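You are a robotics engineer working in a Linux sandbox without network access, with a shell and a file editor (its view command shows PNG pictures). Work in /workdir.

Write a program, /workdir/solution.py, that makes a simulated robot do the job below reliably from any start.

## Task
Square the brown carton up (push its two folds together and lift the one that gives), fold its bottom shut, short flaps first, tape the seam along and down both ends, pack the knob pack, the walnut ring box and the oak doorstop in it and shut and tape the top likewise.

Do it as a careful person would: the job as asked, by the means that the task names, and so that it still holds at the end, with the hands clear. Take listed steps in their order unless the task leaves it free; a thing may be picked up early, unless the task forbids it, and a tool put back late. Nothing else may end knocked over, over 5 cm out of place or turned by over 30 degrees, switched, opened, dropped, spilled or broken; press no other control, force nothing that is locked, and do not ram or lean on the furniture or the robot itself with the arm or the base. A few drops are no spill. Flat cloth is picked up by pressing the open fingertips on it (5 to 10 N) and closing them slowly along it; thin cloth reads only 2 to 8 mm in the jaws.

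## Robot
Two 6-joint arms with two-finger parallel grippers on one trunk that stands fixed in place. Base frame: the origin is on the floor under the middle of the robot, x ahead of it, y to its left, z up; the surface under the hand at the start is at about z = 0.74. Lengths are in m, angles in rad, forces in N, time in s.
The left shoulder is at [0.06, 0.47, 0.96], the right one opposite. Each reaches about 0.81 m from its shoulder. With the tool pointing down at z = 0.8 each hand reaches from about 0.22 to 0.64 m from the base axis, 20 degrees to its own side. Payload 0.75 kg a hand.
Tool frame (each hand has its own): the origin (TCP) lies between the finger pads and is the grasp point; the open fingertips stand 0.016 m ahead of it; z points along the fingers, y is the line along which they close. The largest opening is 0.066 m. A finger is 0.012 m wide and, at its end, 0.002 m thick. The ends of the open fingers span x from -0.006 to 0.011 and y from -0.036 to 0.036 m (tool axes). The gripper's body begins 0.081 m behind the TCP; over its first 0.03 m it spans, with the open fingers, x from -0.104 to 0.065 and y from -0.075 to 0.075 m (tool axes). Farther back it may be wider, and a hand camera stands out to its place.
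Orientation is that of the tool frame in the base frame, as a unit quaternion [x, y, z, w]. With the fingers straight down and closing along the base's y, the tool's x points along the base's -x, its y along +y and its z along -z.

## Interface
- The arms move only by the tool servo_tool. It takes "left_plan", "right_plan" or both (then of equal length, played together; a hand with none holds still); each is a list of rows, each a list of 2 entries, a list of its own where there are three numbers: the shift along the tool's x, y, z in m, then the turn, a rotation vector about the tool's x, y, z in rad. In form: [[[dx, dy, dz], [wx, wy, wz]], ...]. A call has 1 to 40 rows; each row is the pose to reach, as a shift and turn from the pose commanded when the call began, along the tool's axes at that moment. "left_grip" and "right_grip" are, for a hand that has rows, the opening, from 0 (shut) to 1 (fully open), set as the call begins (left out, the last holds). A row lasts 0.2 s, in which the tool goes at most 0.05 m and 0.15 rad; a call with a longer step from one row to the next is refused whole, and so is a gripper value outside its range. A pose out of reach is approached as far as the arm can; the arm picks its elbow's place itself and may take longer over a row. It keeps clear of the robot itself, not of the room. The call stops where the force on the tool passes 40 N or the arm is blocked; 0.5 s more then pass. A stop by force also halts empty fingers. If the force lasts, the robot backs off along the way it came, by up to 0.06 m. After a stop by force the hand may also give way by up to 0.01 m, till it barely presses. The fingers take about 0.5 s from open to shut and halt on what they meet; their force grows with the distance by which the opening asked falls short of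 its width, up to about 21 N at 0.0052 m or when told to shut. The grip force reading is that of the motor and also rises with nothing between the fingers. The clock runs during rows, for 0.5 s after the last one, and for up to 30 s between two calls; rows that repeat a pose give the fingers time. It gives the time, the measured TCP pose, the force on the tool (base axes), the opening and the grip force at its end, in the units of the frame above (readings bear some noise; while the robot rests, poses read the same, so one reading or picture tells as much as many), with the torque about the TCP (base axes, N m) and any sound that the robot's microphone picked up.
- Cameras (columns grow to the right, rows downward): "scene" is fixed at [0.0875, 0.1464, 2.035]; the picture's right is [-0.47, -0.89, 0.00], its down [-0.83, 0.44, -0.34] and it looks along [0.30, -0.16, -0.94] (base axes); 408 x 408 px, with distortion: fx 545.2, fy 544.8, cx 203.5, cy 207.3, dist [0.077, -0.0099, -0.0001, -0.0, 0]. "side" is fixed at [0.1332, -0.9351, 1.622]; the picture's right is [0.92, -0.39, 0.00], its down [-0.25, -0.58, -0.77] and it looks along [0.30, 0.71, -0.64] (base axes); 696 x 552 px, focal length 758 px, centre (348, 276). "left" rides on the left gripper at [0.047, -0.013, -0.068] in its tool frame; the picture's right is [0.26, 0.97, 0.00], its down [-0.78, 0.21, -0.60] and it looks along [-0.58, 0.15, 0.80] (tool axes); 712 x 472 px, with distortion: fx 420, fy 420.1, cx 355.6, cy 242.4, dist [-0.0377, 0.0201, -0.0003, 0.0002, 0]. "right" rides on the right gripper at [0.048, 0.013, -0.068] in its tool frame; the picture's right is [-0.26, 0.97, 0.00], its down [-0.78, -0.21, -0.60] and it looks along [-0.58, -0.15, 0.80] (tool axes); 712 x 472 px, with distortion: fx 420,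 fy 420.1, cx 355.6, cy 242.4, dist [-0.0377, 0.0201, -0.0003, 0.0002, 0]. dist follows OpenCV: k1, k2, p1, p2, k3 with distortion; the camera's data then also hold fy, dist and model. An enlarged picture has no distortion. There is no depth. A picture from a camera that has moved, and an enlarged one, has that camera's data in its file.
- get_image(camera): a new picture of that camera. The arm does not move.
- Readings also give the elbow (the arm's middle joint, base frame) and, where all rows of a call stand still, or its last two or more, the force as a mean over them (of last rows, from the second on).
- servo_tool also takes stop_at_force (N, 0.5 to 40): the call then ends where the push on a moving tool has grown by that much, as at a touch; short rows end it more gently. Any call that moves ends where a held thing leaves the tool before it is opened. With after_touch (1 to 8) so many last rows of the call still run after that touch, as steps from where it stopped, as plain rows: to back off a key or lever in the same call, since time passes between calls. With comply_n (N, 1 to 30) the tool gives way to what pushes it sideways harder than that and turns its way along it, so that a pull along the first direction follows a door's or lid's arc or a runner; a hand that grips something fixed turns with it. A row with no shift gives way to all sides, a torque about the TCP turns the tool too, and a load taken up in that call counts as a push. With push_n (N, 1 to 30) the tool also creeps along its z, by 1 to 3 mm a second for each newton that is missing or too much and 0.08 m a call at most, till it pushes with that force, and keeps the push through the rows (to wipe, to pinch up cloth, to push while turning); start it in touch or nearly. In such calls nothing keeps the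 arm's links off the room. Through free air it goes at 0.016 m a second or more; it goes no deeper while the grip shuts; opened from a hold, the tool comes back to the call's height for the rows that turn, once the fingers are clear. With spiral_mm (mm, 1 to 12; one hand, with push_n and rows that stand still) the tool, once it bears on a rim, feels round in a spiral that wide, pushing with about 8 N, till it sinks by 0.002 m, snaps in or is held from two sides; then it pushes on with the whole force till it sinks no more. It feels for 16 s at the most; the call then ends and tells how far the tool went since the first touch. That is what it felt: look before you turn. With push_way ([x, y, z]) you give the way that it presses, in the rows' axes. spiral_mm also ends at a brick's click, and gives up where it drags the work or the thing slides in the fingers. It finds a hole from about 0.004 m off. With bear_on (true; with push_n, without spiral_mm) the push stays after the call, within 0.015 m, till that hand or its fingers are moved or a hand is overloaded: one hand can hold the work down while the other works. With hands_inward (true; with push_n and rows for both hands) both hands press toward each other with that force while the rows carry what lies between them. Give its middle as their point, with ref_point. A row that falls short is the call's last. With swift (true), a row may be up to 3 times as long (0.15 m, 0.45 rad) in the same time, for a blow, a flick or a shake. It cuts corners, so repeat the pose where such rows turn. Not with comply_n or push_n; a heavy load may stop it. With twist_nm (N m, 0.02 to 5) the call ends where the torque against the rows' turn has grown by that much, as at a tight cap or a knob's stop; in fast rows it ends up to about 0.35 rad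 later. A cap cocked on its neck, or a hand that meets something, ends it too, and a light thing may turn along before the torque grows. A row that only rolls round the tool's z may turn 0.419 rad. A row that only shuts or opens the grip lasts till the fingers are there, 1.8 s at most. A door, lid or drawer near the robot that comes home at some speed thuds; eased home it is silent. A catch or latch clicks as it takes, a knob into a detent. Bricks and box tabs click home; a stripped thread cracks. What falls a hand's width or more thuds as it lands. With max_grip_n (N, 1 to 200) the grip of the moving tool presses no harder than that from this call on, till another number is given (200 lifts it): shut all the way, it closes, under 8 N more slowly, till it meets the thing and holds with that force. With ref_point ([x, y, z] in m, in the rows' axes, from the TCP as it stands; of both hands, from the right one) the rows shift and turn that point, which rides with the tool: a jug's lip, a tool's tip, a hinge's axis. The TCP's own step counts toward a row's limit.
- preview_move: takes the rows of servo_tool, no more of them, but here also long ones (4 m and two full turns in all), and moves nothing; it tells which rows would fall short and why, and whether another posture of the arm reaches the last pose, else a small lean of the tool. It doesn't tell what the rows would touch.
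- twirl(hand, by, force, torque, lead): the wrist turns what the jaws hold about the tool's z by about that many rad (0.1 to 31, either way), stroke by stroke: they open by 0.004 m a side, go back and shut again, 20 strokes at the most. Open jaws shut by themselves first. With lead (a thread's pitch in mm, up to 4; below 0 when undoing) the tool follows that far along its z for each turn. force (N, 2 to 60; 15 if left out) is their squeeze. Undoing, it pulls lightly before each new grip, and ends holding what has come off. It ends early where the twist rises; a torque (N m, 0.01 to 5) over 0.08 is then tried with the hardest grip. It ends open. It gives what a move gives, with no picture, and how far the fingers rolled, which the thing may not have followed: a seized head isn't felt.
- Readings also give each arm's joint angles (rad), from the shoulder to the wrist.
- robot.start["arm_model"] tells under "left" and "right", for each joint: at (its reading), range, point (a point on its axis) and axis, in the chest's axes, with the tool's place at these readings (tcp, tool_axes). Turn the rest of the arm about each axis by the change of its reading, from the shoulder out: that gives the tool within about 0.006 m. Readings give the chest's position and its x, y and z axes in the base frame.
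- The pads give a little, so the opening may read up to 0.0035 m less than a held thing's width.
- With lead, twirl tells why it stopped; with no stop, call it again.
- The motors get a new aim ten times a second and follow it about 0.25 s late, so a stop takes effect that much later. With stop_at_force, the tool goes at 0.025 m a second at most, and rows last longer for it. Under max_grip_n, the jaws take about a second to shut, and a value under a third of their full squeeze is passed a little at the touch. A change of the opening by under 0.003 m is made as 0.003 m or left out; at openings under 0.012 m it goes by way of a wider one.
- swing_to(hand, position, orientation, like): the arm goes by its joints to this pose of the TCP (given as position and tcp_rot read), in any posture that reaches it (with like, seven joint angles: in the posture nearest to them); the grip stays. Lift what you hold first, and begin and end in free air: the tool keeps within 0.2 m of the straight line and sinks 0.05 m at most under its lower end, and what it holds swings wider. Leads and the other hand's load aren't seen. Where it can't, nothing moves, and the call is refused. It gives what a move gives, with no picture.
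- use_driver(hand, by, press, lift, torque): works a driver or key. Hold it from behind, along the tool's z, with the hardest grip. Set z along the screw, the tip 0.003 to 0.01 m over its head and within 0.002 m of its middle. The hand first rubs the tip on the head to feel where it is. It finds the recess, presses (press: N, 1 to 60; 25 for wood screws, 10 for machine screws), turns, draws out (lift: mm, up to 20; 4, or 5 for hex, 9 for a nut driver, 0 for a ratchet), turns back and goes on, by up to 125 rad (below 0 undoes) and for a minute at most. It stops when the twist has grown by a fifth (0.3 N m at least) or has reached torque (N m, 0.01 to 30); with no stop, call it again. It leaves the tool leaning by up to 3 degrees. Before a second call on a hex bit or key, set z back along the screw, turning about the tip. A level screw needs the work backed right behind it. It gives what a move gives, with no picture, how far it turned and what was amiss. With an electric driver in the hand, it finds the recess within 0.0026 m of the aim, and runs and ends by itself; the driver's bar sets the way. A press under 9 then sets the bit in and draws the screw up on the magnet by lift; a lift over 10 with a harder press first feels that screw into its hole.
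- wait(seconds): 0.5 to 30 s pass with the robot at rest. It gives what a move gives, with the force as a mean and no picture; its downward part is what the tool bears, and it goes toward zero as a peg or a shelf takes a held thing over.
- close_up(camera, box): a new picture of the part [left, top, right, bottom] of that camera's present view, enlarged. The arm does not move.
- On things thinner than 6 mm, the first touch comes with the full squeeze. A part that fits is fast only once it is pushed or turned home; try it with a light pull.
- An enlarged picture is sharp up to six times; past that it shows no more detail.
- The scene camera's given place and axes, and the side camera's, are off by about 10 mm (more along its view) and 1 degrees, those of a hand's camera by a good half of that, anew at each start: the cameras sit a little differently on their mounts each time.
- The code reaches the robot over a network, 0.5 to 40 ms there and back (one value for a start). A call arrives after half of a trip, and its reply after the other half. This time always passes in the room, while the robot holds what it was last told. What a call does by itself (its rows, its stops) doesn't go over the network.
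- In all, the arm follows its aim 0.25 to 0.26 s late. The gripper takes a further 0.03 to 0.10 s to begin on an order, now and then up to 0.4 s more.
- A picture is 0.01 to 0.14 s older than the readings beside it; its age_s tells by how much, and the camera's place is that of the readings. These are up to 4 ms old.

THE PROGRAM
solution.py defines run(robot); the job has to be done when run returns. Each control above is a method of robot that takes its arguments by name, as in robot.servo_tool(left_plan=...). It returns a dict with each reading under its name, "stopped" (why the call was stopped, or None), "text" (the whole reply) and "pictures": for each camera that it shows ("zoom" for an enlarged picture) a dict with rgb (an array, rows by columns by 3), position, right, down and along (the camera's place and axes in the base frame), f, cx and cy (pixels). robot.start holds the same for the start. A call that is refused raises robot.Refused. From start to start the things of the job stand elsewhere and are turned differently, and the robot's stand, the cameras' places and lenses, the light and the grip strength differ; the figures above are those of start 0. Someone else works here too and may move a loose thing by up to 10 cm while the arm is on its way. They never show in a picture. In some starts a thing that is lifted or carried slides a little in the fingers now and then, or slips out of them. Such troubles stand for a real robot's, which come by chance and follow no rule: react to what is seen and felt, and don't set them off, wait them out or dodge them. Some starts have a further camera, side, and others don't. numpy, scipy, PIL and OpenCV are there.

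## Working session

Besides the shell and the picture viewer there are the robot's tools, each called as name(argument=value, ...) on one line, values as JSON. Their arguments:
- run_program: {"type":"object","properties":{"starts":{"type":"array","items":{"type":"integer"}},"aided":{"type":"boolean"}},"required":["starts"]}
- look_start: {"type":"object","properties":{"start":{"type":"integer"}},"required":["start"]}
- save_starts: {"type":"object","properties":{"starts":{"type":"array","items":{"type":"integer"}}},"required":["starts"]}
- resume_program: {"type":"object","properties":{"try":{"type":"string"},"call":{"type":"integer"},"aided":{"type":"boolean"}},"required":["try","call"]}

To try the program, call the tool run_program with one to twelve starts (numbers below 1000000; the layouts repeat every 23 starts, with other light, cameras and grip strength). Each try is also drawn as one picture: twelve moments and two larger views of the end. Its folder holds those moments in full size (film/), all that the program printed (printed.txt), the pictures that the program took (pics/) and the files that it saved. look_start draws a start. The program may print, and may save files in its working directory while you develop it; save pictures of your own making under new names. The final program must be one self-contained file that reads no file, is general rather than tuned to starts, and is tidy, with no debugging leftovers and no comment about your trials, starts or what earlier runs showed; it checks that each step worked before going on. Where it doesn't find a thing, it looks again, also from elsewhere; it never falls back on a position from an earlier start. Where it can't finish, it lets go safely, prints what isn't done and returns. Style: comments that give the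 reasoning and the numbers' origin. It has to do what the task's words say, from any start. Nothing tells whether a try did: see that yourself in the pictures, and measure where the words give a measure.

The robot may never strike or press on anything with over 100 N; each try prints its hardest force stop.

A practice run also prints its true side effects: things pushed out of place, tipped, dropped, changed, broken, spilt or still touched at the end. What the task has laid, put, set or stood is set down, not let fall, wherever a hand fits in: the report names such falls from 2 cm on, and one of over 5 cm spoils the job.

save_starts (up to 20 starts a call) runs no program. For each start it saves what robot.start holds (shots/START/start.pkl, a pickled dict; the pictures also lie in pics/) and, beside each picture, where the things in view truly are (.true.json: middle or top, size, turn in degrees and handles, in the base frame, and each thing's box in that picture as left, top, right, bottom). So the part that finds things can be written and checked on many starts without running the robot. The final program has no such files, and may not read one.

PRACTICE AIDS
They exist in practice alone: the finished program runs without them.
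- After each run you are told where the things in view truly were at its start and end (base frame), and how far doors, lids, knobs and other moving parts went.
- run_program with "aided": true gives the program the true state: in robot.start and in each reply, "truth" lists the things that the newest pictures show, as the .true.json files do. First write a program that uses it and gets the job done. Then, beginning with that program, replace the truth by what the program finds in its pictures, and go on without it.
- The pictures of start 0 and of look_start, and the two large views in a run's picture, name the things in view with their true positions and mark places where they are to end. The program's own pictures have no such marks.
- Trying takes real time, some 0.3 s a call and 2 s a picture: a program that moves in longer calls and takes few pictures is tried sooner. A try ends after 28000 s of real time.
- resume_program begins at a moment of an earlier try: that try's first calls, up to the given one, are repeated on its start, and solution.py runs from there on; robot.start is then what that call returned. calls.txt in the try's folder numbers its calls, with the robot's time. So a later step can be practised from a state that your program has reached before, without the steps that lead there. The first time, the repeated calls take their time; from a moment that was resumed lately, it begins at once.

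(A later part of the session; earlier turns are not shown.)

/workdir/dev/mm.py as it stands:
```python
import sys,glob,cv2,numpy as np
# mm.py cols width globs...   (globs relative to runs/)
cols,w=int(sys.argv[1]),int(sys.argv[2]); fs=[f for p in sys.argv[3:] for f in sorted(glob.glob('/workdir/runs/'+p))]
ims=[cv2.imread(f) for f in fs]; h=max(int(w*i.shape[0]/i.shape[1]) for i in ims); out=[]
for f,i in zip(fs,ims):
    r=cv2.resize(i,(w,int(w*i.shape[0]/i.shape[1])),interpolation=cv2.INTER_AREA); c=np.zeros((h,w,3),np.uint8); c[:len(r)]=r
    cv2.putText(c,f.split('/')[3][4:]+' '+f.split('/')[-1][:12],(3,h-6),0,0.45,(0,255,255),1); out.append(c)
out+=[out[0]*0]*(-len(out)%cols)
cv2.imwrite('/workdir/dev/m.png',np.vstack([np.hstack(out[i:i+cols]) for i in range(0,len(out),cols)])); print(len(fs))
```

```bash
cd /workdir; python3 dev/mm.py 3 520 '095_start23/see_298_0.jpg' '095_start23/see_326_0.jpg' '095_start23/shot_338_0.jpg' '095_start23/see_378_0.jpg' '095_start23/shot_391_0.jpg' '095_start23/shot_435_0.jpg'; awk '$1>=346 && $1<=435' runs/095_start23/log.txt | grep -v -E "knob|oak|walnut" | cut -c1-170; cat dev/harness.py
```

```text
6
349 see carton [ 304 -113] [-35   3  70  65  64  58] 0.86 0.89 | ([0.262, -0.164], -36.0)
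359 see carton [361 -40] [-35   3  71  77  60  61] 0.87 1.00 | ([0.319, -0.092], -36.0)
361 see carton [361 -40] [-35   3  64  67  58  61] 0.89 1.00 | ([0.319, -0.092], -36.0)
366 45 : 304 -115 854 -36 90 W 87.0 bb16 fb60 lb89 rb89 | l 3 2 0 w66 | r 1 -2 1 w0
371 62 : 282 -143 854 -38 90 W 87.0 bb11 fb39 lb89 rb89 | l 2 1 -1 w66 | r 0 0 4 w0
376 78 : 282 -143 854 -38 90 W 87.0 bb11 fb39 lb89 rb89 | l 0 1 -3 w66 | r 0 0 2 w0
378 see carton [363 -47] [-38   1  84  85  90  90] 0.45 0.50 | ([0.282, -0.143], -38.0)
378 shut : 282 -143 854 -38 90 W 87.0 bb11 fb39 lb89 rb89 | l -4 0 -8 w66 | r 0 -1 -1 w0
390 held : 259 -177 854 -36 90 W 87.0 bb8 fb39 lb89 rb89 | l 26 -2 43 w66 | r 0 0 4 w0
390 FAIL shut>fold_long_flaps : the long flaps do not lie flat
394 see carton [366 -35] [-35  -2  82  85  62  57] 0.43 1.00 | ([0.259, -0.177], -36.0)
396 see carton [ 301 -126] [-35   3  73  75  63  60] 0.91 1.00 | ([0.259, -0.177], -36.0)
402 see carton [ 301 -126] [-35   3  71  67  63  60] 0.89 0.88 | ([0.259, -0.177], -36.0)
408 see carton [363 -37] [-35   3  75  77  61  63] 0.85 1.00 | ([0.321, -0.089], -36.0)
410 see carton [363 -37] [-35   3  65  67  58  62] 0.89 1.00 | ([0.321, -0.089], -36.0)
414 45 : 305 -109 854 -36 90 W 87.0 bb16 fb59 lb89 rb89 | l 3 0 2 w66 | r 1 -2 1 w0
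417 62 : 283 -136 854 -38 90 W 87.0 bb11 fb39 lb89 rb89 | l 1 0 2 w66 | r 0 -1 3 w0
421 78 : 283 -136 854 -38 90 W 87.0 bb11 fb39 lb89 rb89 | l 1 0 1 w66 | r 0 0 1 w0
423 see carton [362 -44] [-39   1  83  85  90  90] 0.47 0.50 | ([0.283, -0.136], -38.0)
423 shut : 283 -136 854 -38 90 W 87.0 bb11 fb39 lb89 rb89 | l -3 0 -8 w66 | r 0 -1 -2 w0
434 held : 255 -162 854 -40 90 W 87.0 bb8 fb39 lb89 rb89 | l 18 -4 42 w66 | r 0 1 5 w0
434 FAIL shut>fold_long_flaps : the long flaps do not lie flat


# ================= development harness (not part of the final program) =================
import pickle, os, time, traceback
np.set_printoptions(precision=4, suppress=True, linewidth=200)
import sys,types
def _reg():
    m=types.ModuleType(__name__); m.__dict__.update(globals()); sys.modules[__name__]=m
class Spy:
    def __init__(s,r,n=0): s.r=r; s.n=n; s.start=r.start; s.Refused=r.Refused; s.last=r.start; s.T={}; s.note(r.start); s.g=None
    def note(s,r):
        s.last=r
        for t in r.get('truth',[]): s.T[t['name']]=dict(t,n=s.n)
    def __getattr__(s,name):
        def f(**k):
            r=getattr(s.r,name)(**k); s.n+=1; _trace(s,name,k,r); s.note(r)
            if r.get('stopped'): print(s.n,'STOP',r['stopped'][:110])
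            if r.get('sound'): print(s.n,'SOUND',r['sound'])
            return r
        return f
    def car(s,tag=''):
        T={t['name'].replace('brown carton','').strip():t for t in s.last.get('truth',[]) if 'brown carton' in t['name']}
        c=T.get(''); w=T.get('left wall') or T.get('right wall') or {}
        print(s.n,tag,':',*((*np.int32(np.round(np.array(c['centre'])*1e3)),int(c['yaw']),c['tilt']) if c else ()),'W',w.get('now'),' '.join(''.join(x[0] for x in n.split()[:2])+f"{t['now']:.0f}" for n,t in sorted(T.items(),key=lambda a:a[0].split()[1:]+[a[0]]) if 'flap' in n and abs(t['now'])>2),end='')
def dump(obj,f):
    _reg(); r=obj.robot; obj.robot=None
    try: pickle.dump(obj,open(f,'wb'))
    finally: obj.robot=r
def load(f,robot=None):
    _reg(); o=pickle.load(open(f,'rb')); o.robot=robot; return o
_play=Mover.play
def _dplay(s,postures,**k):
    n0=s.robot.n
    try: _play(s,postures,**k)
    except Failed as e:
        print(s.robot.n,'PLAY',str(e)[:130])
        if 'row' in str(e) and 'force' not in str(e):
            for a,P in postures.items():
                P=np.array(P); i=np.argmin([distance(a.nominal(q),a.reading)[1]+5*distance(a.nominal(q),a.reading)[0] for q in P]); print('   ',a.name,i,len(P),'plan',P[i],'read',a.joints)
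        raise
Mover.play=_dplay
QUIET=False
def _note(s,thing,views,state,support,in_sight):
    R=s.robot; n={'carton':'brown carton','tape gun':'red tape gun'}.get(thing.name,thing.name); t=R.T.get(n)
    if not(QUIET and support>=.8 and in_sight>=.35): print(R.n,'see',thing.name[:6],np.round(state[:2]*1e3).astype(int),np.round(state[2:]).astype(int),'%.2f %.2f'%(support,in_sight),'|',t and (t['centre'][:2],t['yaw']) if t and t['n']>=R.n-1 else '')
    for i,v in enumerate(views):
        im=np.uint8(np.clip(v.rgb,0,255)).copy()
        for q in thing.solids(state): cv2.polylines(im,[cv2.convexHull(np.int32(v.project(q)*16))],True,(0,255,0) if support>=.7 and in_sight>=.25 else (255,0,0),1,cv2.LINE_AA,4)
        cv2.putText(im,f'{R.n} {support:.2f}',(4,22),0,0.8,(0,0,255),2); cv2.imwrite(f'see_{R.n:03d}_{i}.jpg',im[...,::-1])
Watcher.note=_note
def _dbg(s,*a):
    R=s.robot
    if isinstance(a[0],str) and a[0]=='seat':
        print(R.n,'hold',a[0][:4],np.r_[a[1][:3]*1e3,np.degrees(a[1][3:])].round().astype(int),'%.2f'%a[2],['%.3f'%h.width for h in s.arms]); return
    if R.aided and not any(t["name"]=="brown carton" for t in R.last.get("truth",[])): R.get_image(camera="scene")
    R.car(' '.join(str(np.round(x).astype(int) if isinstance(x,list) else x) for x in a if isinstance(x,(str,int,float)) or isinstance(x,list) and len(x)==3))
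    for h in s.arms: print(' |',h.name[0],*((h.goal-h.pose)[:3,3]*1e3).round().astype(int),'w%.0f'%(h.width*1e3),end='')
    print()
Job.debug=_dbg
def begin(robot,res=None):
    R=Spy(robot,res[1] if res else 0); R.aided='truth' in robot.start
    R.g=load(f'/workdir/runs/{res[0]}/at_{res[1]}.pkl',R) if res else Job(R)
    return R.g
def mark(g,tag):
    print('==',tag,g.robot.n); dump(g,f'at_{g.robot.n}.pkl')
SHOT=[0]
def shot(g,tag,point=None,size=0.4,side=True,hand=None):
    """debug pictures: scene zoom and side zoom about a point"""
    R=g.robot; point=np.array(point if point is not None else (*g.carton.state[:2],0.84)); ims=[]
    ims.append(g.zoom(point,size).rgb)
    if side and 'side' in R.start['pictures']:
        v=View(R.start['pictures']['side'],np.eye(4)); h=size/2/v.pixel_size(point); u,w=np.clip(v.project(point),h,v.size-h)
        ims.append(R.close_up(camera='side',box=[int(u-h),int(w-h),int(u+h),int(w+h)])['pictures']['zoom']['rgb'])
    if hand: ims.append(R.get_image(camera=hand)['pictures'][hand]['rgb'])
    for i,im in enumerate(ims):
        im=np.uint8(np.clip(im,0,255)).copy(); cv2.putText(im,f'{R.n} {tag}',(4,26),0,0.9,(255,0,0),2); cv2.imwrite(f'shot_{R.n:03d}_{i}.jpg',im[...,::-1])
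def guarded(f):
    def run(robot):
        try: f(robot)
        except Exception:
            t=traceback.format_exc().splitlines(); print('\n'.join([l.strip()[20:] for l in t if l.strip().startswith('File')][-5:]+t[-1:]))
        robot.close_up(camera='scene',box=[0,0,20,20])
    return run
TRACE=[False]
_play2=Mover.play
def _tplay(s,postures,**k):
    try: _play2(s,postures,**k)
    finally:
        if TRACE[0]:
            L=s.robot.last
            print(s.robot.n,*[f"{h.name[0]} {(h.pose[:3,3]*1e3).round().astype(int)} c{((h.command-h.reading)[:3,3]*1e3).round().astype(int)} F{np.round(L[h.name+'_wrist_force']).astype(int)}".replace('  ',' ').replace('[ ','[') for h in postures])
Mover.play=_tplay
_dbg0=Job.debug
def _dbg2(s,*a):
    if isinstance(a[0],str) and a[0]=='tape':
        print(s.robot.n,'tape %.2f'%a[1],np.round(np.array(a[2])*1e3))
        for i,v in enumerate(a[3]): cv2.imwrite(f'tape_{s.robot.n:04d}_{i}.jpg',np.uint8(np.clip(v.rgb,0,255))[...,::-1])
    elif VERB[0] or (isinstance(a[0],str) and a[0] in KEY): _dbg0(s,*a)
VERB=[True]; KEY=set()
Job.debug=_dbg2
def flow(g,first=0,last=99,tries=4):
    steps=[("cal",g.calibrate),("survey",g.survey),("square",g.square_up),("stand",g.stand_up),("bottom",g.shut),("over",g.turn_over)]+[(n,partial(lambda n:g.pack(next(i for i in g.items if n in i.name)),n)) for n in("knob","doorstop","ring")]+[("top",g.shut)]
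    for name,step in steps[first:last]:
        if not any(g.succeeds(step) for _ in range(tries)): print('NOT DONE',name); return
        mark(g,name)
import builtins
def print(*a,**k):
    with open('log.txt','a') as f: builtins.print(*a,**k,file=f)
_succ=Job.succeeds
def _dsucc(s,step,*a):
    def wrapped(*a):
        try: step(*a)
        except Exception as e:
            t=traceback.extract_tb(e.__traceback__); print(s.robot.n,'FAIL','>'.join(f.name for f in t[1:] if f.name[0] not in '_<' and f.name not in('play','move','stay'))[:110],':',str(e)[:100])
            try: shot(s,'fail',size=0.6,side=False)
            except Exception: pass
            raise
    return _succ(s,wrapped,*a)
Job.succeeds=_dsucc
_lg=Job.let_go
def _dlg(s):
    try: _lg(s)
    except Exception as e:
        print(s.robot.n,'FAIL let_go','>'.join(f.name for f in traceback.extract_tb(e.__traceback__)[1:] if f.name[0] not in '_<')[:80],str(e)[:100]); raise
Job.let_go=_dlg
def _trace(s,name,k,r):
    g=getattr(s,'g',None)
    with open('trace.txt','a') as f:
        fr=[x.name for x in traceback.extract_stack()[::-1] if x.name not in('play','move','stay','_dplay','_tplay','f','_trace','<dictcomp>','<genexpr>')][:2]
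        o=[str(s.n),name[:5],'<'.join(fr)]
        if g and name=='servo_tool':
            for h in g.arms:
                if h.name+'_plan' in k:
                    j=np.delete(r[h.name+'_joint angles'],2); p=h.actual(j)[:3,3]
                    o.append(f"{h.name[0]} {(p*1e3).round().astype(int)} c{((place(h.command@shift(z=-TIP)@motion(*k[h.name+'_plan'][-1]),(0,0,TIP))-h.nominal(j)[:3,3])*1e3).round().astype(int)} F{np.round(r[h.name+'_wrist_force']).astype(int)} w{r[h.name+'_grip_width']*1e3:.0f}")
        for t in r.get('truth',[]):
            if t['name'] in('brown carton','knob pack','walnut ring box','oak doorstop','red tape gun'):
                old=s.T.get(t['name']); c=np.array(t['centre'])
                if old is None or norm(c-old['centre'])>0.008: o.append(f"[{t['name'].split()[-1]} {(c*1e3).round().astype(int)} {t['yaw']:.0f} t{t.get('tilt',0):.0f}]")
        builtins.print(' '.join(' '.join(o).split()).replace('[ ','['),file=f)
```

View /workdir/dev/m.png

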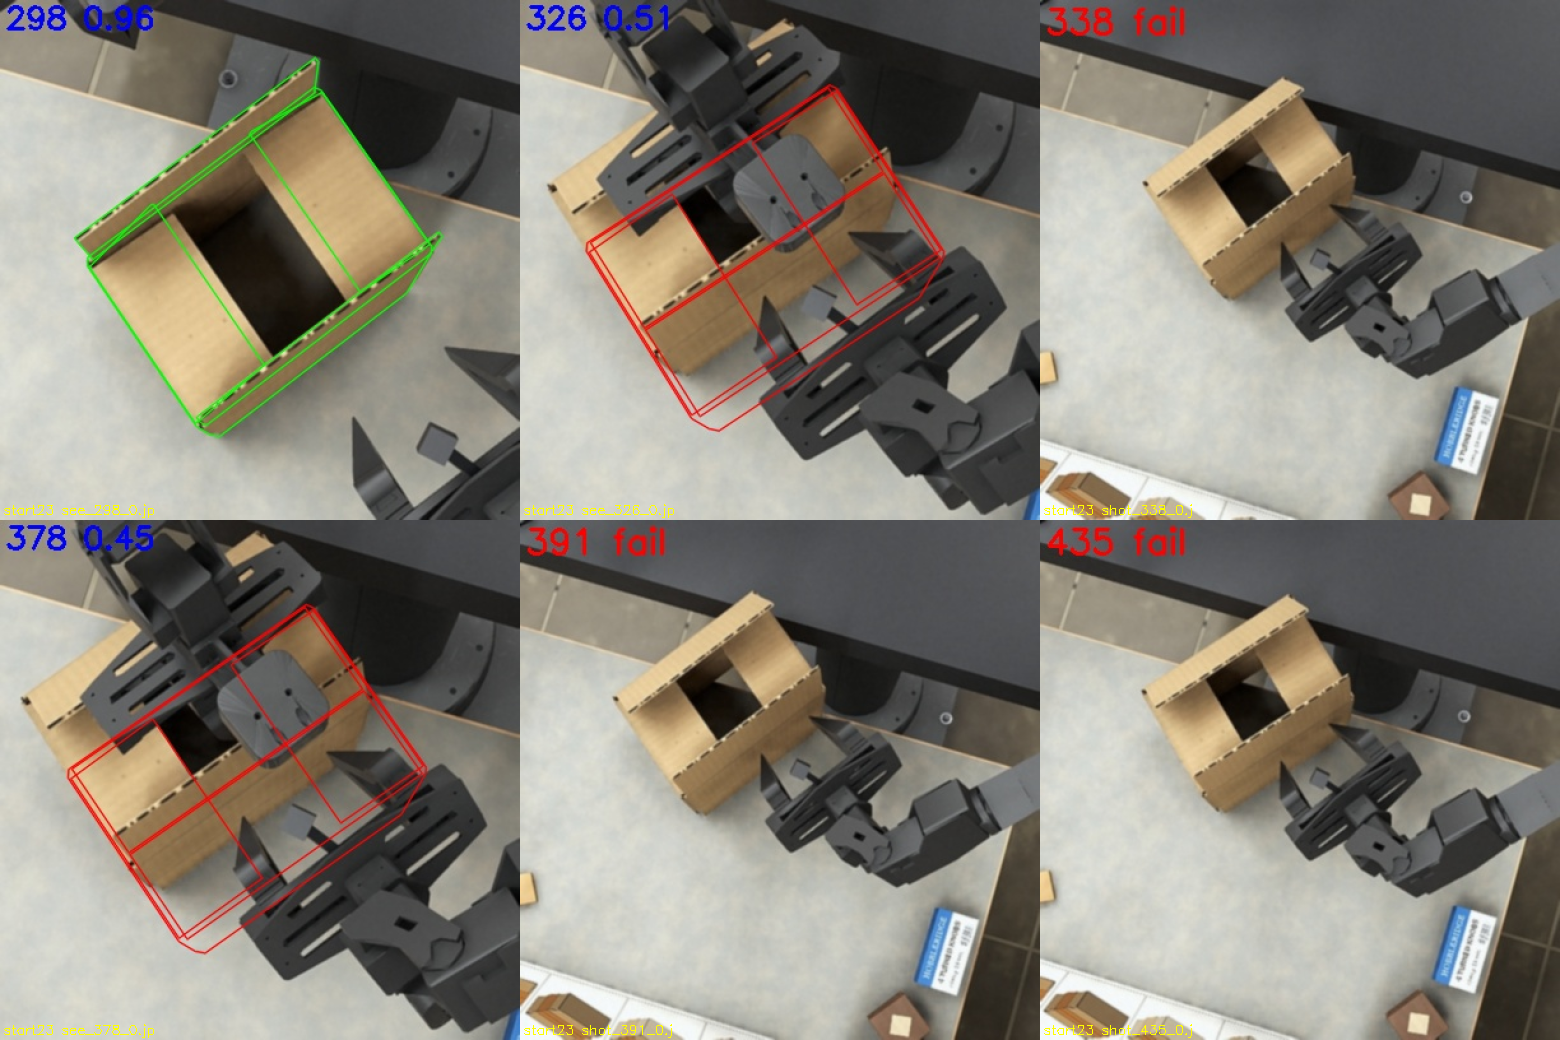

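```bash
cd /workdir; python3 dev/mm.py 3 520 '095_start28/tape_0450_*.jpg' '095_start28/tape_0668_*.jpg'; grep -E "hold|roll|tape " runs/095_start28/log.txt | cut -c1-150 | head -20; awk '$1>=385 && $1<=404' runs/095_start28/trace.txt | cut -c1-200
```

```text
6
55 see tape g [ 423 -412] [10] 0.93 1.00 | ([0.424, -0.414], 10.0)
109 hold seat [-5  0  3  0 -2  0] 1.00 ['0.000', '0.037']
111 hold seat [-3 -1  1  0 -3  0] 0.98 ['0.000', '0.037']
172 hold seat [ 0  0  0  0 -2 -1] 0.90 ['0.055', '0.000']
174 hold seat [ 2 -1  0  1 -1 -1] 0.96 ['0.055', '0.000']
188 hold seat [-3  0  3  0 -1  0] 0.02 ['0.066', '0.000']
210 hold seat [-2  0  0  0 -1  0] 0.98 ['0.066', '0.037']
213 hold seat [-2 -1  1  0  0  0] 1.00 ['0.066', '0.037']
237 hold seat [ 0  0  2  0 -1  0] 1.00 ['0.066', '0.053']
239 hold seat [ 0  0  2  0 -3  0] 0.92 ['0.066', '0.053']
379 see tape g [ 424 -414] [10] 0.91 0.45 | ([0.424, -0.414], 10.0)
394 hold seat [ 0 -1  2  0 -3  0] 0.69 ['0.066', '0.022']
397 roll [135   5 -62] : 315 -105 854 -35 90 W 88.0 bb89 fb91 lb94 rb92 bt-2 ft5 | l 1 0 1 w66 | r -2 -1 1 w22
399 roll [125 -30 -62] : 315 -105 854 -35 90 W 88.0 bb89 fb91 lb94 rb92 bt-2 ft5 | l 1 0 1 w66 | r -1 -2 3 w22
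400 roll [ 90 -10 -62] : 314 -105 854 -35 90 W 88.0 bb89 fb91 lb94 rb92 bt-2 ft5 | l 2 0 1 w66 | r -10 13 11 w23
403 roll [112  24 -50] : 314 -105 854 -35 90 W 88.0 bb89 fb91 lb94 rb92 bt-2 ft5 | l 2 0 1 w66 | r -6 -4 8 w22
406 roll [ 85  26 -35] : 314 -105 854 -35 90 W 88.0 bb89 fb91 lb94 rb92 bt-2 ft5 | l 2 0 1 w66 | r -6 -3 4 w22
407 roll [ 50  -5 -15] : 316 -103 854 -35 90 W 88.0 bb90 fb91 lb96 rb93 ft3 | l 2 0 1 w65 | r -13 3 -14 w22
413 roll [-20  -5   0] : 316 -102 854 -35 90 W 88.0 bb90 fb91 lb94 rb92 | l 4 1 0 w66 | r 4 -8 -18 w22
414 roll [-78  -5  25] : 316 -102 854 -35 90 W 88.0 bb90 fb91 lb94 rb92 | l 4 1 0 w66 | r -3 2 -19 w22
385 servo settle<take_gun r [424 -432 882] c[7 3 14] F[-2 -1 -5] w22 [gun [457 -406 861] 13 t43]
386 servo take_gun<shut r [423 -432 883] c[8 3 14] F[-3 0 -6] w22
387 servo take_gun<shut r [430 -421 1011] c[-5 2 16] F[8 0 -3] w22 [gun [449 -397 976] 15 t68]
388 servo swing<swing_gun r [436 -470 1046] c[-4 0 16] F[7 2 -3] w22 [gun [428 -444 1009] 68 t77]
389 servo swing<swing_gun r [564 -400 1055] c[-3 1 24] F[8 3 -2] w22 [gun [538 -403 1018] 153 t73]
390 servo swing<swing_gun r [551 -270 1069] c[-3 1 27] F[7 3 -2] w22 [gun [537 -291 1031] -160 t72]
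391 servo swing<swing_gun r [515 -147 1126] c[-6 -2 30] F[8 5 0] w22 [gun [524 -159 1083] 153 t90]
392 servo bring_gun<shut r [612 -225 998] c[0 3 23] F[-8 0 -4] w22 [gun [586 -212 961] 143 t89]
393 get_i hand_view<see_gun
394 close zoom<see_gun
395 servo settle<roll r [614 -225 950] c[2 -1 17] F[1 1 -3] w22 [gun [583 -211 916] 146 t89]
396 servo settle<roll r [617 -224 959] c[1 1 22] F[-12 -1 -4] w22 [gun [586 -211 925] 146 t88]
397 servo settle<roll r [618 -224 965] c[1 1 22] F[-12 0 -3] w22
398 servo settle<roll r [611 -222 932] c[-1 5 20] F[2 0 -3] w22 [gun [580 -208 899] 146 t88]
399 servo settle<roll r [608 -217 928] c[1 4 23] F[4 0 -3] w22
400 servo roll<lay_tape r [589 -213 940] c[-9 20 31] F[-2 -4 -6] w23 [gun [562 -201 902] 145 t88]
401 servo settle<roll r [589 -199 1000] c[-4 4 40] F[0 -1 -8] w22 [gun [567 -191 960] 143 t87]
402 servo settle<roll r [590 -199 1011] c[-4 3 40] F[0 0 -7] w22 [gun [567 -191 970] 143 t87]
403 servo settle<roll r [589 -199 1013] c[-4 3 38] F[4 1 -6] w22
404 close zoom<close_view
```

View /workdir/dev/m.png

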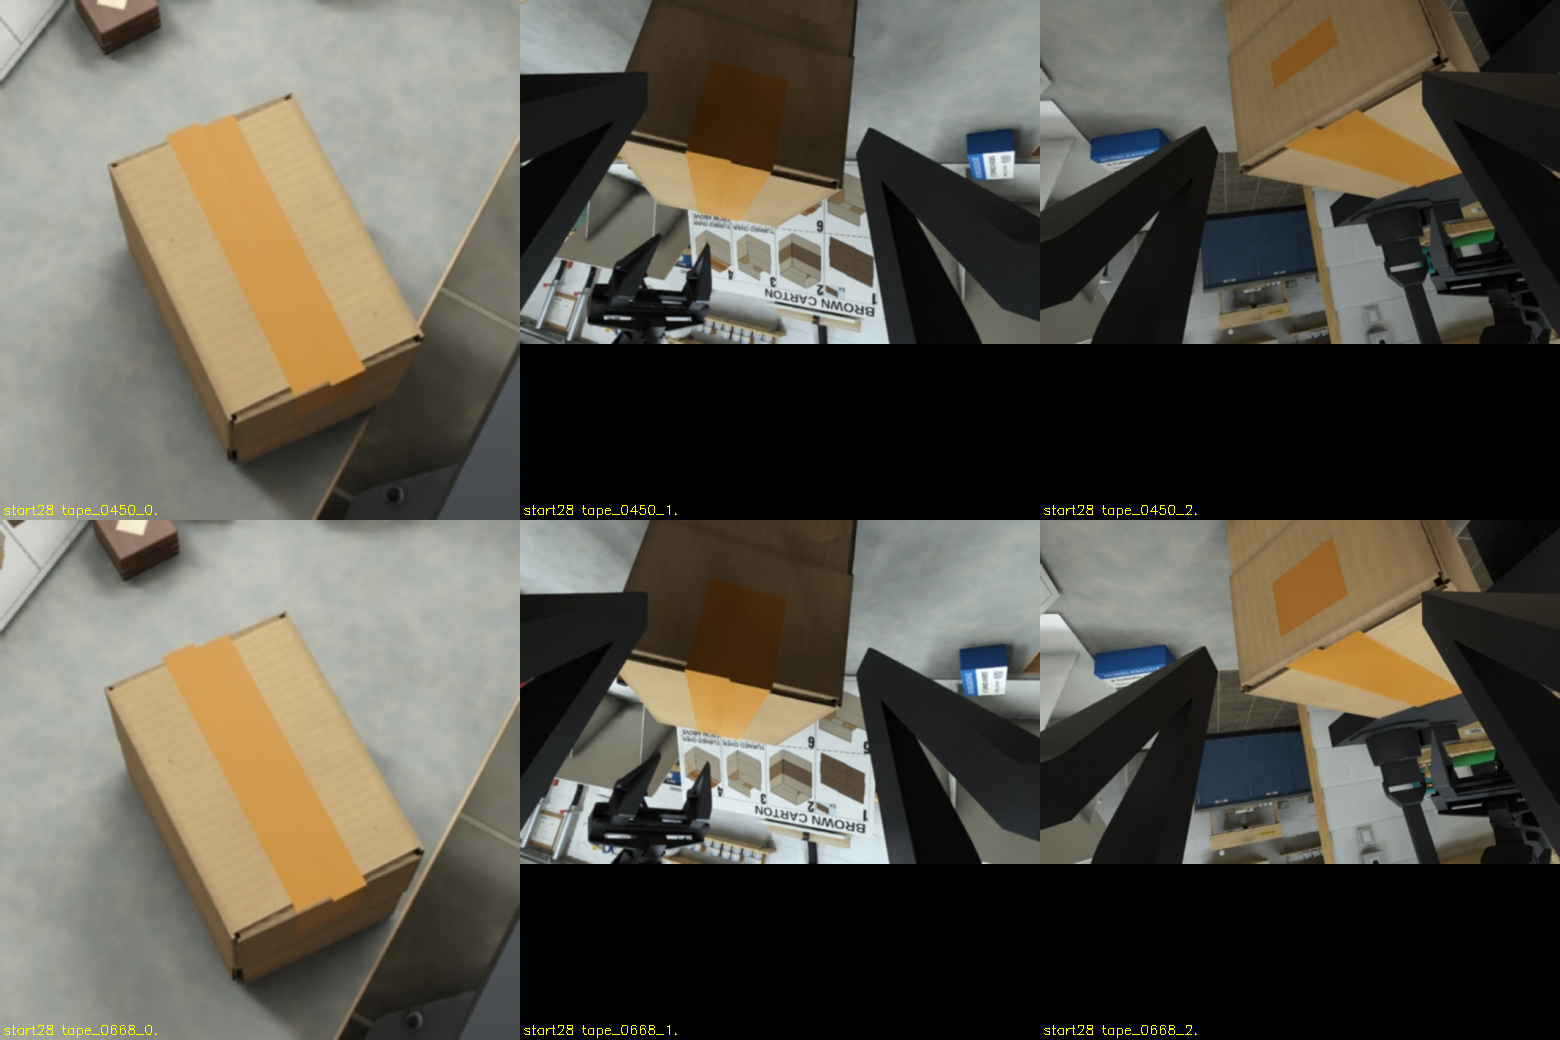

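```bash
cd /workdir; for d in runs/095_start{7,14,20,24,25,28,29,30,31}; do echo $d; grep -E "roll \[ 90|roll \[125|roll \[ 85|roll \[ 50|tape [01]" $d/log.txt | sed -E 's/^[0-9]+ roll (\[[^]]*\]).*\| r (.*) w.*/\2/' | tr '\n' '|' | sed 's/\]|/]\n/g'; done; awk '$1>=318 && $1<=345' runs/095_start32/trace.txt | cut -c1-200;  awk '$1>=318 && $1<=424' runs/095_start32/log.txt | grep -v -E "knob|oak|walnut" | cut -c1-150
```

```text
runs/095_start7
-2 -2 5|-13 14 0|-6 -4 4|-13 3 -17|403 tape 1.00 [55. 40.]
-3 -3 1|-15 16 3|-6 -4 5|-14 1 -14|731 tape 1.00 [70. 70.]
runs/095_start14
-5 -2 3|-13 11 -5|-5 -5 4|-15 6 -17|368 tape 1.00 [40. 60.]
-3 0 1|-12 12 3|-6 -3 2|-16 4 -16|865 tape 1.00 [70. 70.]
runs/095_start20
-3 -3 0|-13 17 9|-8 -5 3|-13 1 -17|372 tape 1.00 [35. 40.]
1 -2 -2|-10 18 8|-4 -5 3|-11 -2 -18|773 tape 1.00 [70. 70.]
runs/095_start24
-2 -3 2|-12 14 4|-6 -3 4|-13 4 -16|446 tape 1.00 [40. 40.]
-1 -3 -2|-10 11 2|-3 -2 2|-9 1 -16|804 tape 1.00 [70. 40.]
runs/095_start25
0 -4 0|-13 17 10|-7 -4 1|-13 0 -18|434 tape 1.00 [60. 60.]
-2 -4 2|-15 18 12|-6 -3 4|-14 1 -14|750 tape 1.00 [70. 70.]
runs/095_start28
-1 -2 3|-10 13 11|-6 -3 4|-13 3 -14|450 tape 1.00 [55. 10.]
-2 -2 3|-5 4 3|-7 -3 2|-20 8 -18|568 tape 1.00 [55. 10.]
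-2 -3 2|-10 11 -1|-7 -3 4|-14 5 -15|668 tape 1.00 [55. 10.]
runs/095_start29
-1 -2 2|-12 18 14|-7 -4 4|-11 -1 -16|401 tape 1.00 [35. 60.]
-3 -3 -2|-15 19 9|-5 -5 4|-13 1 -13|719 tape 1.00 [70. 45.]
runs/095_start30
-1 -2 6|-12 15 4|-7 -3 5|-14 2 -17|410 tape 1.00 [40. 60.]
-1 -3 5|-15 15 4|-6 -3 5|-11 -1 -14|784 tape 1.00 [70. 40.]
runs/095_start31
-1 -1 4|-11 18 13|-7 -3 4|-13 5 -20|379 tape 1.00 [40. 60.]
-1 -3 -2|-11 19 15|-7 -3 3|-12 -2 -15|673 tape 1.00 [70. 70.]
318 servo fold_long_flaps<shut r [320 -83 1001] c[0 3 17] F[1 2 -1] w0
319 servo swing<park r [282 -672 1070] c[-1 -1 4] F[2 -1 2] w0
320 close zoom<close_view
321 servo swing<approach r [465 -570 914] c[5 1 6] F[-4 1 -2] w49
322 get_i hand_view<close_in
323 servo swing<approach r [436 -563 854] c[1 -1 6] F[3 -1 0] w49
324 servo settle<take_gun r [437 -564 808] c[0 0 2] F[1 -1 1] w49
325 servo settle<take_gun r [437 -564 758] c[0 0 2] F[1 1 2] w49
326 servo settle<take_gun r [436 -564 757] c[1 0 4] F[1 0 0] w49
327 servo settle<take_gun r [435 -564 757] c[2 0 6] F[2 -1 0] w49
328 servo settle<take_gun r [433 -563 758] c[6 -1 8] F[0 1 -1] w49
329 servo settle<take_gun r [435 -564 760] c[8 -2 8] F[-2 2 0] w49
330 servo take_gun<shut r [436 -565 760] c[7 0 8] F[-2 0 0] w22
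331 servo settle<take_gun r [479 -556 877] c[6 -1 14] F[1 0 1] w16 [gun [473 -583 769] 14 t0]
332 close zoom<shot
333 servo let_go<_dlg l [345 -35 1036] c[2 1 15] F[-1 2 -4] w66 [carton [319 -82 854] -35 t90]
334 servo swing<park l [329 459 1130] c[2 -2 -2] F[2 2 2] w66 r [250 -639 1048] c[0 0 -1] F[2 -1 1] w1
335 servo swing<swing_gun r [147 -606 1086] c[3 -1 2] F[-2 0 -3] w1
336 servo swing<swing_gun r [242 -611 1090] c[3 0 1] F[-4 0 -2] w1
337 servo swing<swing_gun r [338 -595 1072] c[2 1 0] F[-5 0 -3] w1
338 servo swing<swing_gun r [458 -545 1014] c[2 -1 0] F[-7 1 -2] w1
339 servo grip<let_go r [459 -546 1014] c[1 -1 0] F[-4 0 -1] w33
340 servo swing<park r [107 -549 1044] c[-2 0 0] F[2 0 1] w33
341 close zoom<find
342 close zoom<close_view
343 close zoom<find
344 close zoom<close_view
345 close zoom<find
319 held : 313 -92 854 -36 90 W 88.0 bb86 fb90 lb90 rb90 bt3 | l 8 4 0 w66 | r -1 -1 4 w0
320 see carton [359 -40] [-36   2  86  91  77  90] 0.94 0.70 | ([0.313, -0.092], -36.0)
322 see tape g [ 478 -538] [11] 0.95 0.56 | ([0.475, -0.539], 11.0)
331 STOP stopped in row 10 (right hand): the held thing left the tool; the commanded pose is now the measured one
331 PLAY stopped in row 10 (right hand): the held thing left the tool; the commanded pose is now the measured one
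331 FAIL shut>take_gun>settle : stopped in row 10 (right hand): the held thing left the tool; the commanded pose is now the measured
338 FAIL let_go let_go>put_gun_back>see_gun>check_gun the tape gun is not in the hand
342 see tape g [ 486 -546] [-51] 0.33 0.68 | 
344 see tape g [ 486 -545] [-52] 0.34 0.67 | 
346 see tape g [625 259] [79] 0.18 0.46 | 
348 see tape g [ 486 -546] [-52] 0.35 0.67 | 
352 see tape g [ 555 -583] [151] 0.86 0.87 | ([0.473, -0.583], 14.0)
353 see carton [365 -30] [-35   3  83  84  77  67] 0.93 1.00 | ([0.319, -0.082], -35.0)
358 see carton [365 -30] [-35   3  82  84  78  67] 0.92 0.91 | ([0.319, -0.082], -35.0)
368 see carton [360 -35] [-35   3  83  84  57  68] 0.90 1.00 | ([0.314, -0.086], -35.0)
370 see carton [359 -35] [-35   3  82  83  49  68] 0.94 0.91 | ([0.314, -0.086], -35.0)
378 45 : 314 -86 854 -35 90 W 87.0 bb49 fb53 lb89 rb89 | l 0 0 2 w66 | r -1 -1 2 w0
382 62 : 312 -86 854 -37 90 W 89.1 bb65 fb62 lb89 rb89 | l 0 -1 4 w66 | r 0 0 3 w0
384 78 : 312 -86 854 -37 90 W 88.7 bb73 fb75 lb89 rb89 | l -2 -2 -2 w65 | r 0 1 0 w0
386 see carton [357 -35] [-36   2  89  90  81  90] 0.94 0.49 | ([0.311, -0.086], -37.0)
386 shut : 311 -86 854 -37 90 W 88.3 bb83 fb89 lb90 rb90 | l -3 -2 -5 w65 | r -1 1 0 w0
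391 held : 309 -91 854 -36 90 W 88.2 bb89 fb90 lb92 rb91 ft3 | l 0 0 0 w65 | r 0 -1 -1 w0
392 see carton [354 -39] [-36   2  83  91  76  90] 0.78 0.80 | ([0.309, -0.091], -36.0)
392 FAIL shut>take_gun>close_in>approach>postures_for : the work is out of reach
396 see tape g [ 553 -582] [148] 0.92 0.30 | ([0.473, -0.583], 14.0)
397 see carton [355 -27] [-37   3  76  75  71  64] 0.91 1.00 | ([0.308, -0.077], -37.0)
399 see carton [355 -27] [-37   3  74  72  72  65] 0.88 0.91 | ([0.308, -0.077], -37.0)
404 45 : 307 -78 854 -37 90 W 87.4 bb51 fb53 lb89 rb89 | l 1 0 2 w66 | r -1 0 2 w0
408 62 : 304 -78 854 -39 90 W 88.5 bb62 fb62 lb89 rb89 | l 1 0 2 w66 | r 0 1 3 w0
410 78 : 304 -78 854 -39 90 W 88.0 bb72 fb78 lb89 rb89 | l -1 -1 -3 w65 | r 1 2 2 w0
412 see carton [352 -27] [-38   3  83 107  78  90] 0.92 0.55 | ([0.305, -0.077], -39.0)
412 shut : 305 -77 854 -39 90 W 87.9 bb82 fb89 lb90 rb90 | l -3 -2 -6 w65 | r -1 1 0 w0
419 held : 303 -79 854 -39 90 W 89.3 bb87 fb91 lb94 rb93 | l 3 5 0 w66 | r -1 -1 -2 w0
420 see carton [350 -27] [-39   1  71 122  72  90] 0.94 0.72 | ([0.303, -0.079], -39.0)
420 FAIL shut>take_gun>close_in>approach>postures_for : the work is out of reach
```

```bash
cd /workdir; cat src/d_things.py src/e_look.py
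```

```text
# ------------------------------------------------------------------------------------------ things

# The carton, measured in pictures: half its length and width to the middle of the board, and so on.
HALF_LENGTH, HALF_WIDTH, WALL, FLAP, BOARD = 0.097, 0.067, 0.096, 0.066, 0.0035
HALF_FLAT = 0.1613


def card(view):
    return np.minimum(view.warm, 0.6) / 0.35


def reddish(view):
    return np.clip(view.red - 0.08, 0, 0.45) / 0.3


def orange_or_red(view):
    """For the gun on the table, where the top of its roll may glare a pale yellow or white."""
    lit = np.clip((view.light + view.red + 0.7) / 0.3, 0, 1)    # unlike the brownish floor
    return np.max([reddish(view), lit * card(view), np.clip(view.light - 0.1, 0, 0.3) / 0.25], axis=0)


def white_or_blue(view):
    return np.clip(view.light, -0.1, 0.25) / 0.35 + np.clip(-view.warm, 0, 0.6) / 0.4


class Thing:
    """Something on the table. Its state is x, y and yaw, followed by whatever else its shape takes."""

    def __init__(self, name, shape, period, state=(0.44, -0.02, 0.0), spread=(), field=card, area=(0.22, 0.3)):
        self.name, self.period, self.field = name, period, field
        self.shape = shape if callable(shape) else partial(list, shape)
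        self.state, self.spread = np.array(state, float), np.r_[0.02, 0.02, 10.0, spread]
        self.home, self.area = state[:2], area      # where to search: a centre and its extent
        self.size = 2 * norm(np.vstack(self.shape(*state[3:]))[:, :2], axis=1).max()
        self.seen = False       # it is on the table, at its state
        self.known = False      # it has been there, at least

    @property
    def pose(self):
        return on_table(*self.state[:3])

    @property
    def top(self):
        return np.vstack(self.solids())[:, 2].max()

    def facing(self, yaw):
        """Of the poses in which it looks the same, the one nearest to a yaw."""
        return on_table(*self.state[:2], yaw + wrap(self.state[2] - yaw, self.period))

    def solids(self, state=None):
        state = self.state if state is None else state
        return [place(on_table(*state[:3]), solid) for solid in self.shape(*state[3:])]


class Item(Thing):
    """A thing to pack. It is taken across its y; `off_centre` is how far along its x a grip is still safe."""

    def __init__(self, name, solid, period, off_centre, field=card):
        super().__init__(name, [solid], period, field=field)
        self.width, self.height, self.off_centre = np.ptp(solid[:, 1]), solid[:, 2].max(), off_centre
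        self.opening = min(self.width + 0.02, FULL_OPEN)

    def grip(self, turn, along, tilt, lean=0):
        """A hand's pose in the item's frame, with the fingertips at least 7 mm below its top."""
        tips = shift(along, 0, self.height - (0.013 if lean else 0.010))
        return turn_z(turn) @ tips @ turn_x(lean) @ turn_y(-tilt) @ DOWN @ shift(x=-0.0035)


def make_items():
    """In the order of packing. The doorstop's +x is its tall end."""
    wedge = np.vstack([block((-55,), (-19, 19), (0, 4)), block((35, 50), (-19, 19), (34,)),
                       block((55,), (-19, 19), (0, 28))])
    return [Item("knob pack", block((-47.5, 47.5), (-25, 25), (0, 32)), 180, 0.033, white_or_blue),
            Item("oak doorstop", wedge, 360, 0.040),
            Item("walnut ring box", block((-27, 27), (-27, 27), (0, 38)), 90, 0.012)]


def cylinder(x, y, radius, zs):
    return np.array([(x + radius * cos(a), y + radius * sin(a), z) for a in range(0, 360, 15) for z in zs]) / 1000


# The tape gun as it lies, its nose toward +x: the roll, the handle, and the middle of the roller.
GUN_SHAPE = [cylinder(38, 9, 54, (3, 53)),
             np.vstack([block((-152, -22), (-28.5, -6), (17, 39)), block((-152, -22), (-23.5, -11), (12, 44))])]
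ROLLER = np.array([0.141, -0.050, 0.029])

# Flat, the carton's x runs from the fold that stays down to the one that gives; +y is its top.
FLAT_SHAPE = [block((-161.3, 161.3), (-48, 48), (0, 9)), block((-157.6, 157.6), (-114, 114), (0, 9))]


def lying_shape(angle):
    """The carton lying on a long wall, with its short walls at an angle to that; the origin is under that wall."""
    base = block((-98.5, 98.5), (-114, 114), (0,))
    return [np.vstack([base, base + (0.134 * cos(angle), 0, 0.134 * sin(angle) + BOARD)])]


def standing_shape(rim, shear, *flaps):
    """The standing carton, with x along the seam. An upper flap stands upright at 0 degrees and is shut at 90."""
    # The boards do not meet at the corners, the flaps still less than the walls. The short flaps fold a board lower.
    low = rim - BOARD
    solids = [np.vstack([block((-95, 95), (-68.5, 68.5), (1000 * rim,)), block((-93, 93), (-68.5, 68.5), (0,)),
                         block((-98.5, 98.5), (-65, 65), (1000 * low,)), block((-98.5, 98.5), (-63, 63), (0,))])]
    creases = [(0, HALF_LENGTH, low, 63), (180, HALF_LENGTH, low, 63), (90, HALF_WIDTH, rim, 93), (270, HALF_WIDTH, rim, 93)]
    for (turn, out, height, half), angle in zip(creases, flaps):
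        solids.append(place(turn_z(turn) @ shift(out, 0, height) @ turn_y(-angle),
                            block((-1.7, 1.7), (-half, half), (0, 1000 * FLAP))))
    return [solid @ np.array([[1, 0, 0], [sin(shear), cos(shear), 0], [0, 0, 1]]) for solid in solids]


class Plan:
    """The table seen from above as a grid of 4 mm cells, for telling what is in the way."""

    CELL, ORIGIN, SHAPE = 0.004, np.array([0.1, -0.7]), (300, 175)

    @classmethod
    def points(cls):
        rows, columns = np.indices(cls.SHAPE)
        return np.dstack([cls.ORIGIN + cls.CELL * np.dstack([columns, rows]), np.full(cls.SHAPE, TABLE)])

    @classmethod
    def covered(cls, solids, below=0.045, margin=0.0):
        """The cells under those parts of convex solids that are lower than `below` over the table."""
        cells = np.zeros(cls.SHAPE, np.uint8)
        for solid in solids:
            low, high = solid[solid[:, 2] < TABLE + below], solid[solid[:, 2] >= TABLE + below, None]
            if len(low):
                cuts = low + (high - low) * (TABLE + below - low[:, 2:]) / (high[..., 2:] - low[:, 2:])
                outline = (np.vstack([low, *cuts])[:, :2] - cls.ORIGIN) / cls.CELL
                cv2.fillConvexPoly(cells, cv2.convexHull(np.int32(outline * 16)), 1, shift=4)
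        return cv2.distanceTransform(1 - cells, cv2.DIST_L2, 3) <= margin / cls.CELL if margin else cells > 0


class Watcher(Rig):
    """Finds the things and keeps track of them."""

    def __init__(self, robot):
        super().__init__(robot)
        self.carton = Thing("carton", FLAT_SHAPE, 180, (0.43, -0.15, 0.0))
        self.gun = Thing("tape gun", GUN_SHAPE, 360, (0.46, -0.46, 0.0), field=orange_or_red, area=(0.13, 0.18))
        self.items = make_items()     # those not yet packed

    def obstacles(self):
        carton = self.carton
        return [(*carton.state[:2], carton.size / 2 + 0.03, carton.top + 0.025)] if carton.top > TABLE + 0.03 else []

    def others(self, thing):
        return [solid for other in (self.carton, self.gun, *self.items) if other.seen and other is not thing
                for solid in other.solids()]

    def match(self, thing, views, state, glimpse=False):
        """Takes the state that fits the pictures best near a given one, if they bear it out.

        If a glimpse will do, a thing that the arms hide almost wholly keeps its state unless what shows of it disagrees.
        """
        loads = [place(arm.pose, solid) for arm in self.arms for solid in arm.load]
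        for view in views:
            view.hidden = view.hidden + self.others(thing) + loads
        attempt = partial(fit, views, thing.field, thing.solids, spread=thing.spread, within=1.5 + 5 * thing.size)
        best = attempt(state)
        if best[1] < 0.7 and isinstance(thing, Item):      # a like-coloured edge nearby may have caught the fit
            nearby = (attempt(state + (*step, 0), reaches=(0.005, 0.003)) for step in 0.005 * np.r_[np.eye(2), -np.eye(2)])
            best = max(best, *nearby, key=lambda result: result[1])
        if isinstance(thing, Item) and thing.period == 360:     # from above, a wedge's two ends look much alike
            turned = attempt(best[0] + (0, 0, 180))
            best = turned if turned[1] > best[1] + 0.1 else best
        state, support, in_sight = best
        self.note(thing, views, state, support, in_sight)
        stayed = thing.seen and norm(state[:2] - thing.state[:2]) < 0.008 and abs(state[2] - thing.state[2]) < 6
        if in_sight < 0.25:
            return glimpse and (in_sight < 0.12 or support > 0.7 and stayed)
        # Two long sides alone, or the gun's roll, give up to 0.65; that is enough only if the thing has not moved.
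        if support < (0.58 if stayed and glimpse else 0.7) or (thing is self.gun and in_sight < 0.8 and not stayed):
            return False
        thing.state, thing.seen, thing.known = state, True, True
        return True

    def note(self, *args):
        pass

    def close_view(self, thing, state):
        return self.zoom(np.vstack(thing.solids(state)).mean(0), 1.15 * thing.size + 0.08)

    def glance(self, thing, glimpse=False):
        """Looks where the thing was, with the arms where they are."""
        return self.match(thing, [self.close_view(thing, thing.state)], thing.state, glimpse)

    def search_in(self, thing, view, centre, extent):
        centre, field = np.r_[centre, TABLE], thing.field(view) * (1 - view.mask(self.others(thing)))
        yaws = thing.state[2] + np.arange(-thing.period / 2, thing.period / 2, 5 if thing.size > 0.2 else 10)
        # A thing looks the same only over a part of the picture, so a wide area is searched in tiles.
        counts = np.int32(np.divide(extent, 0.2 * norm(view.pose[:3, 3] - centre))) + 1
        tiles = itertools.product(*(np.linspace(-e, e, 2 * n + 1)[1::2] for e, n in zip(extent, counts)), [0])
        scan = partial(search, view, field, thing.shape(*thing.state[3:]), yaws=yaws)
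        _, x, y, _ = max(scan(centre + tile, extent / counts) for tile in tiles)
        _, *found = scan(np.array([x, y, TABLE]), (0.04, 0.04))     # as it looks just there
        return np.r_[found, thing.state[3:]]

    def find(self, thing):
        """Looks where the thing was, then round about and all over the table from above, then from both hands."""
        if thing.seen and self.glance(thing):
            return
        self.park()
        x, y = thing.state[:2]
        around, halves = ((x, y), (0.11, 0.11)), [((0.44, y), (0.22, 0.2)) for y in (0.1, -0.45)]
        for centre, extent in [around] * thing.known + [(thing.home, thing.area), *halves]:
            state = self.search_in(thing, self.zoom(np.r_[centre, TABLE], 0.75), centre, extent)
            if self.match(thing, [self.close_view(thing, state)], state):
                return
        # From these poses a hand sees the table from its front edge on.
        outlooks = [(self.left, 0.12), (self.right, -0.12), (self.right, -0.45), (self.right, -0.33)]
        for arm, y in sorted(outlooks, key=lambda outlook: abs(outlook[1] - thing.state[1]))[:3]:
            if arm.busy or arm.load:
                continue
            self.approach({arm: [shift(0.27, y, 1.0) @ turn_y(10) @ DOWN]}, grip=1.0, hold=2)
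            view = self.hand_view(arm)
            state = self.search_in(thing, view, (0.44, y), (0.22, 0.2))
            self.park(arm)
            if self.match(thing, [view], state):
                return
        thing.seen = False
        raise Failed(f"the {thing.name} is not to be seen")

    def close_in(self, thing, plan, by_hand=False, **options):
        """Brings the hands to the first poses of plan() and looks again, as somebody may have moved the thing."""
        def stayed():
            return np.all(np.less(distance(before, thing.pose), (0.015, 0.2)))

        false_alarms = 0    # with the hands in the way, the view may be too poor to tell
        for _ in range(6):
            paths, before = plan(), thing.pose
            self.approach(paths, hold=2, **options)
            self.learn(paths)
            if false_alarms == 2:
                return
            views = [self.hand_view(arm) for arm in paths] if by_hand else [self.close_view(thing, thing.state)]
            if self.match(thing, views, thing.state, glimpse=True) and stayed():
                return
            self.park()
            self.find(thing)
            false_alarms += stayed()
        raise Failed(f"the {thing.name} is not where the hands go for it")
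```

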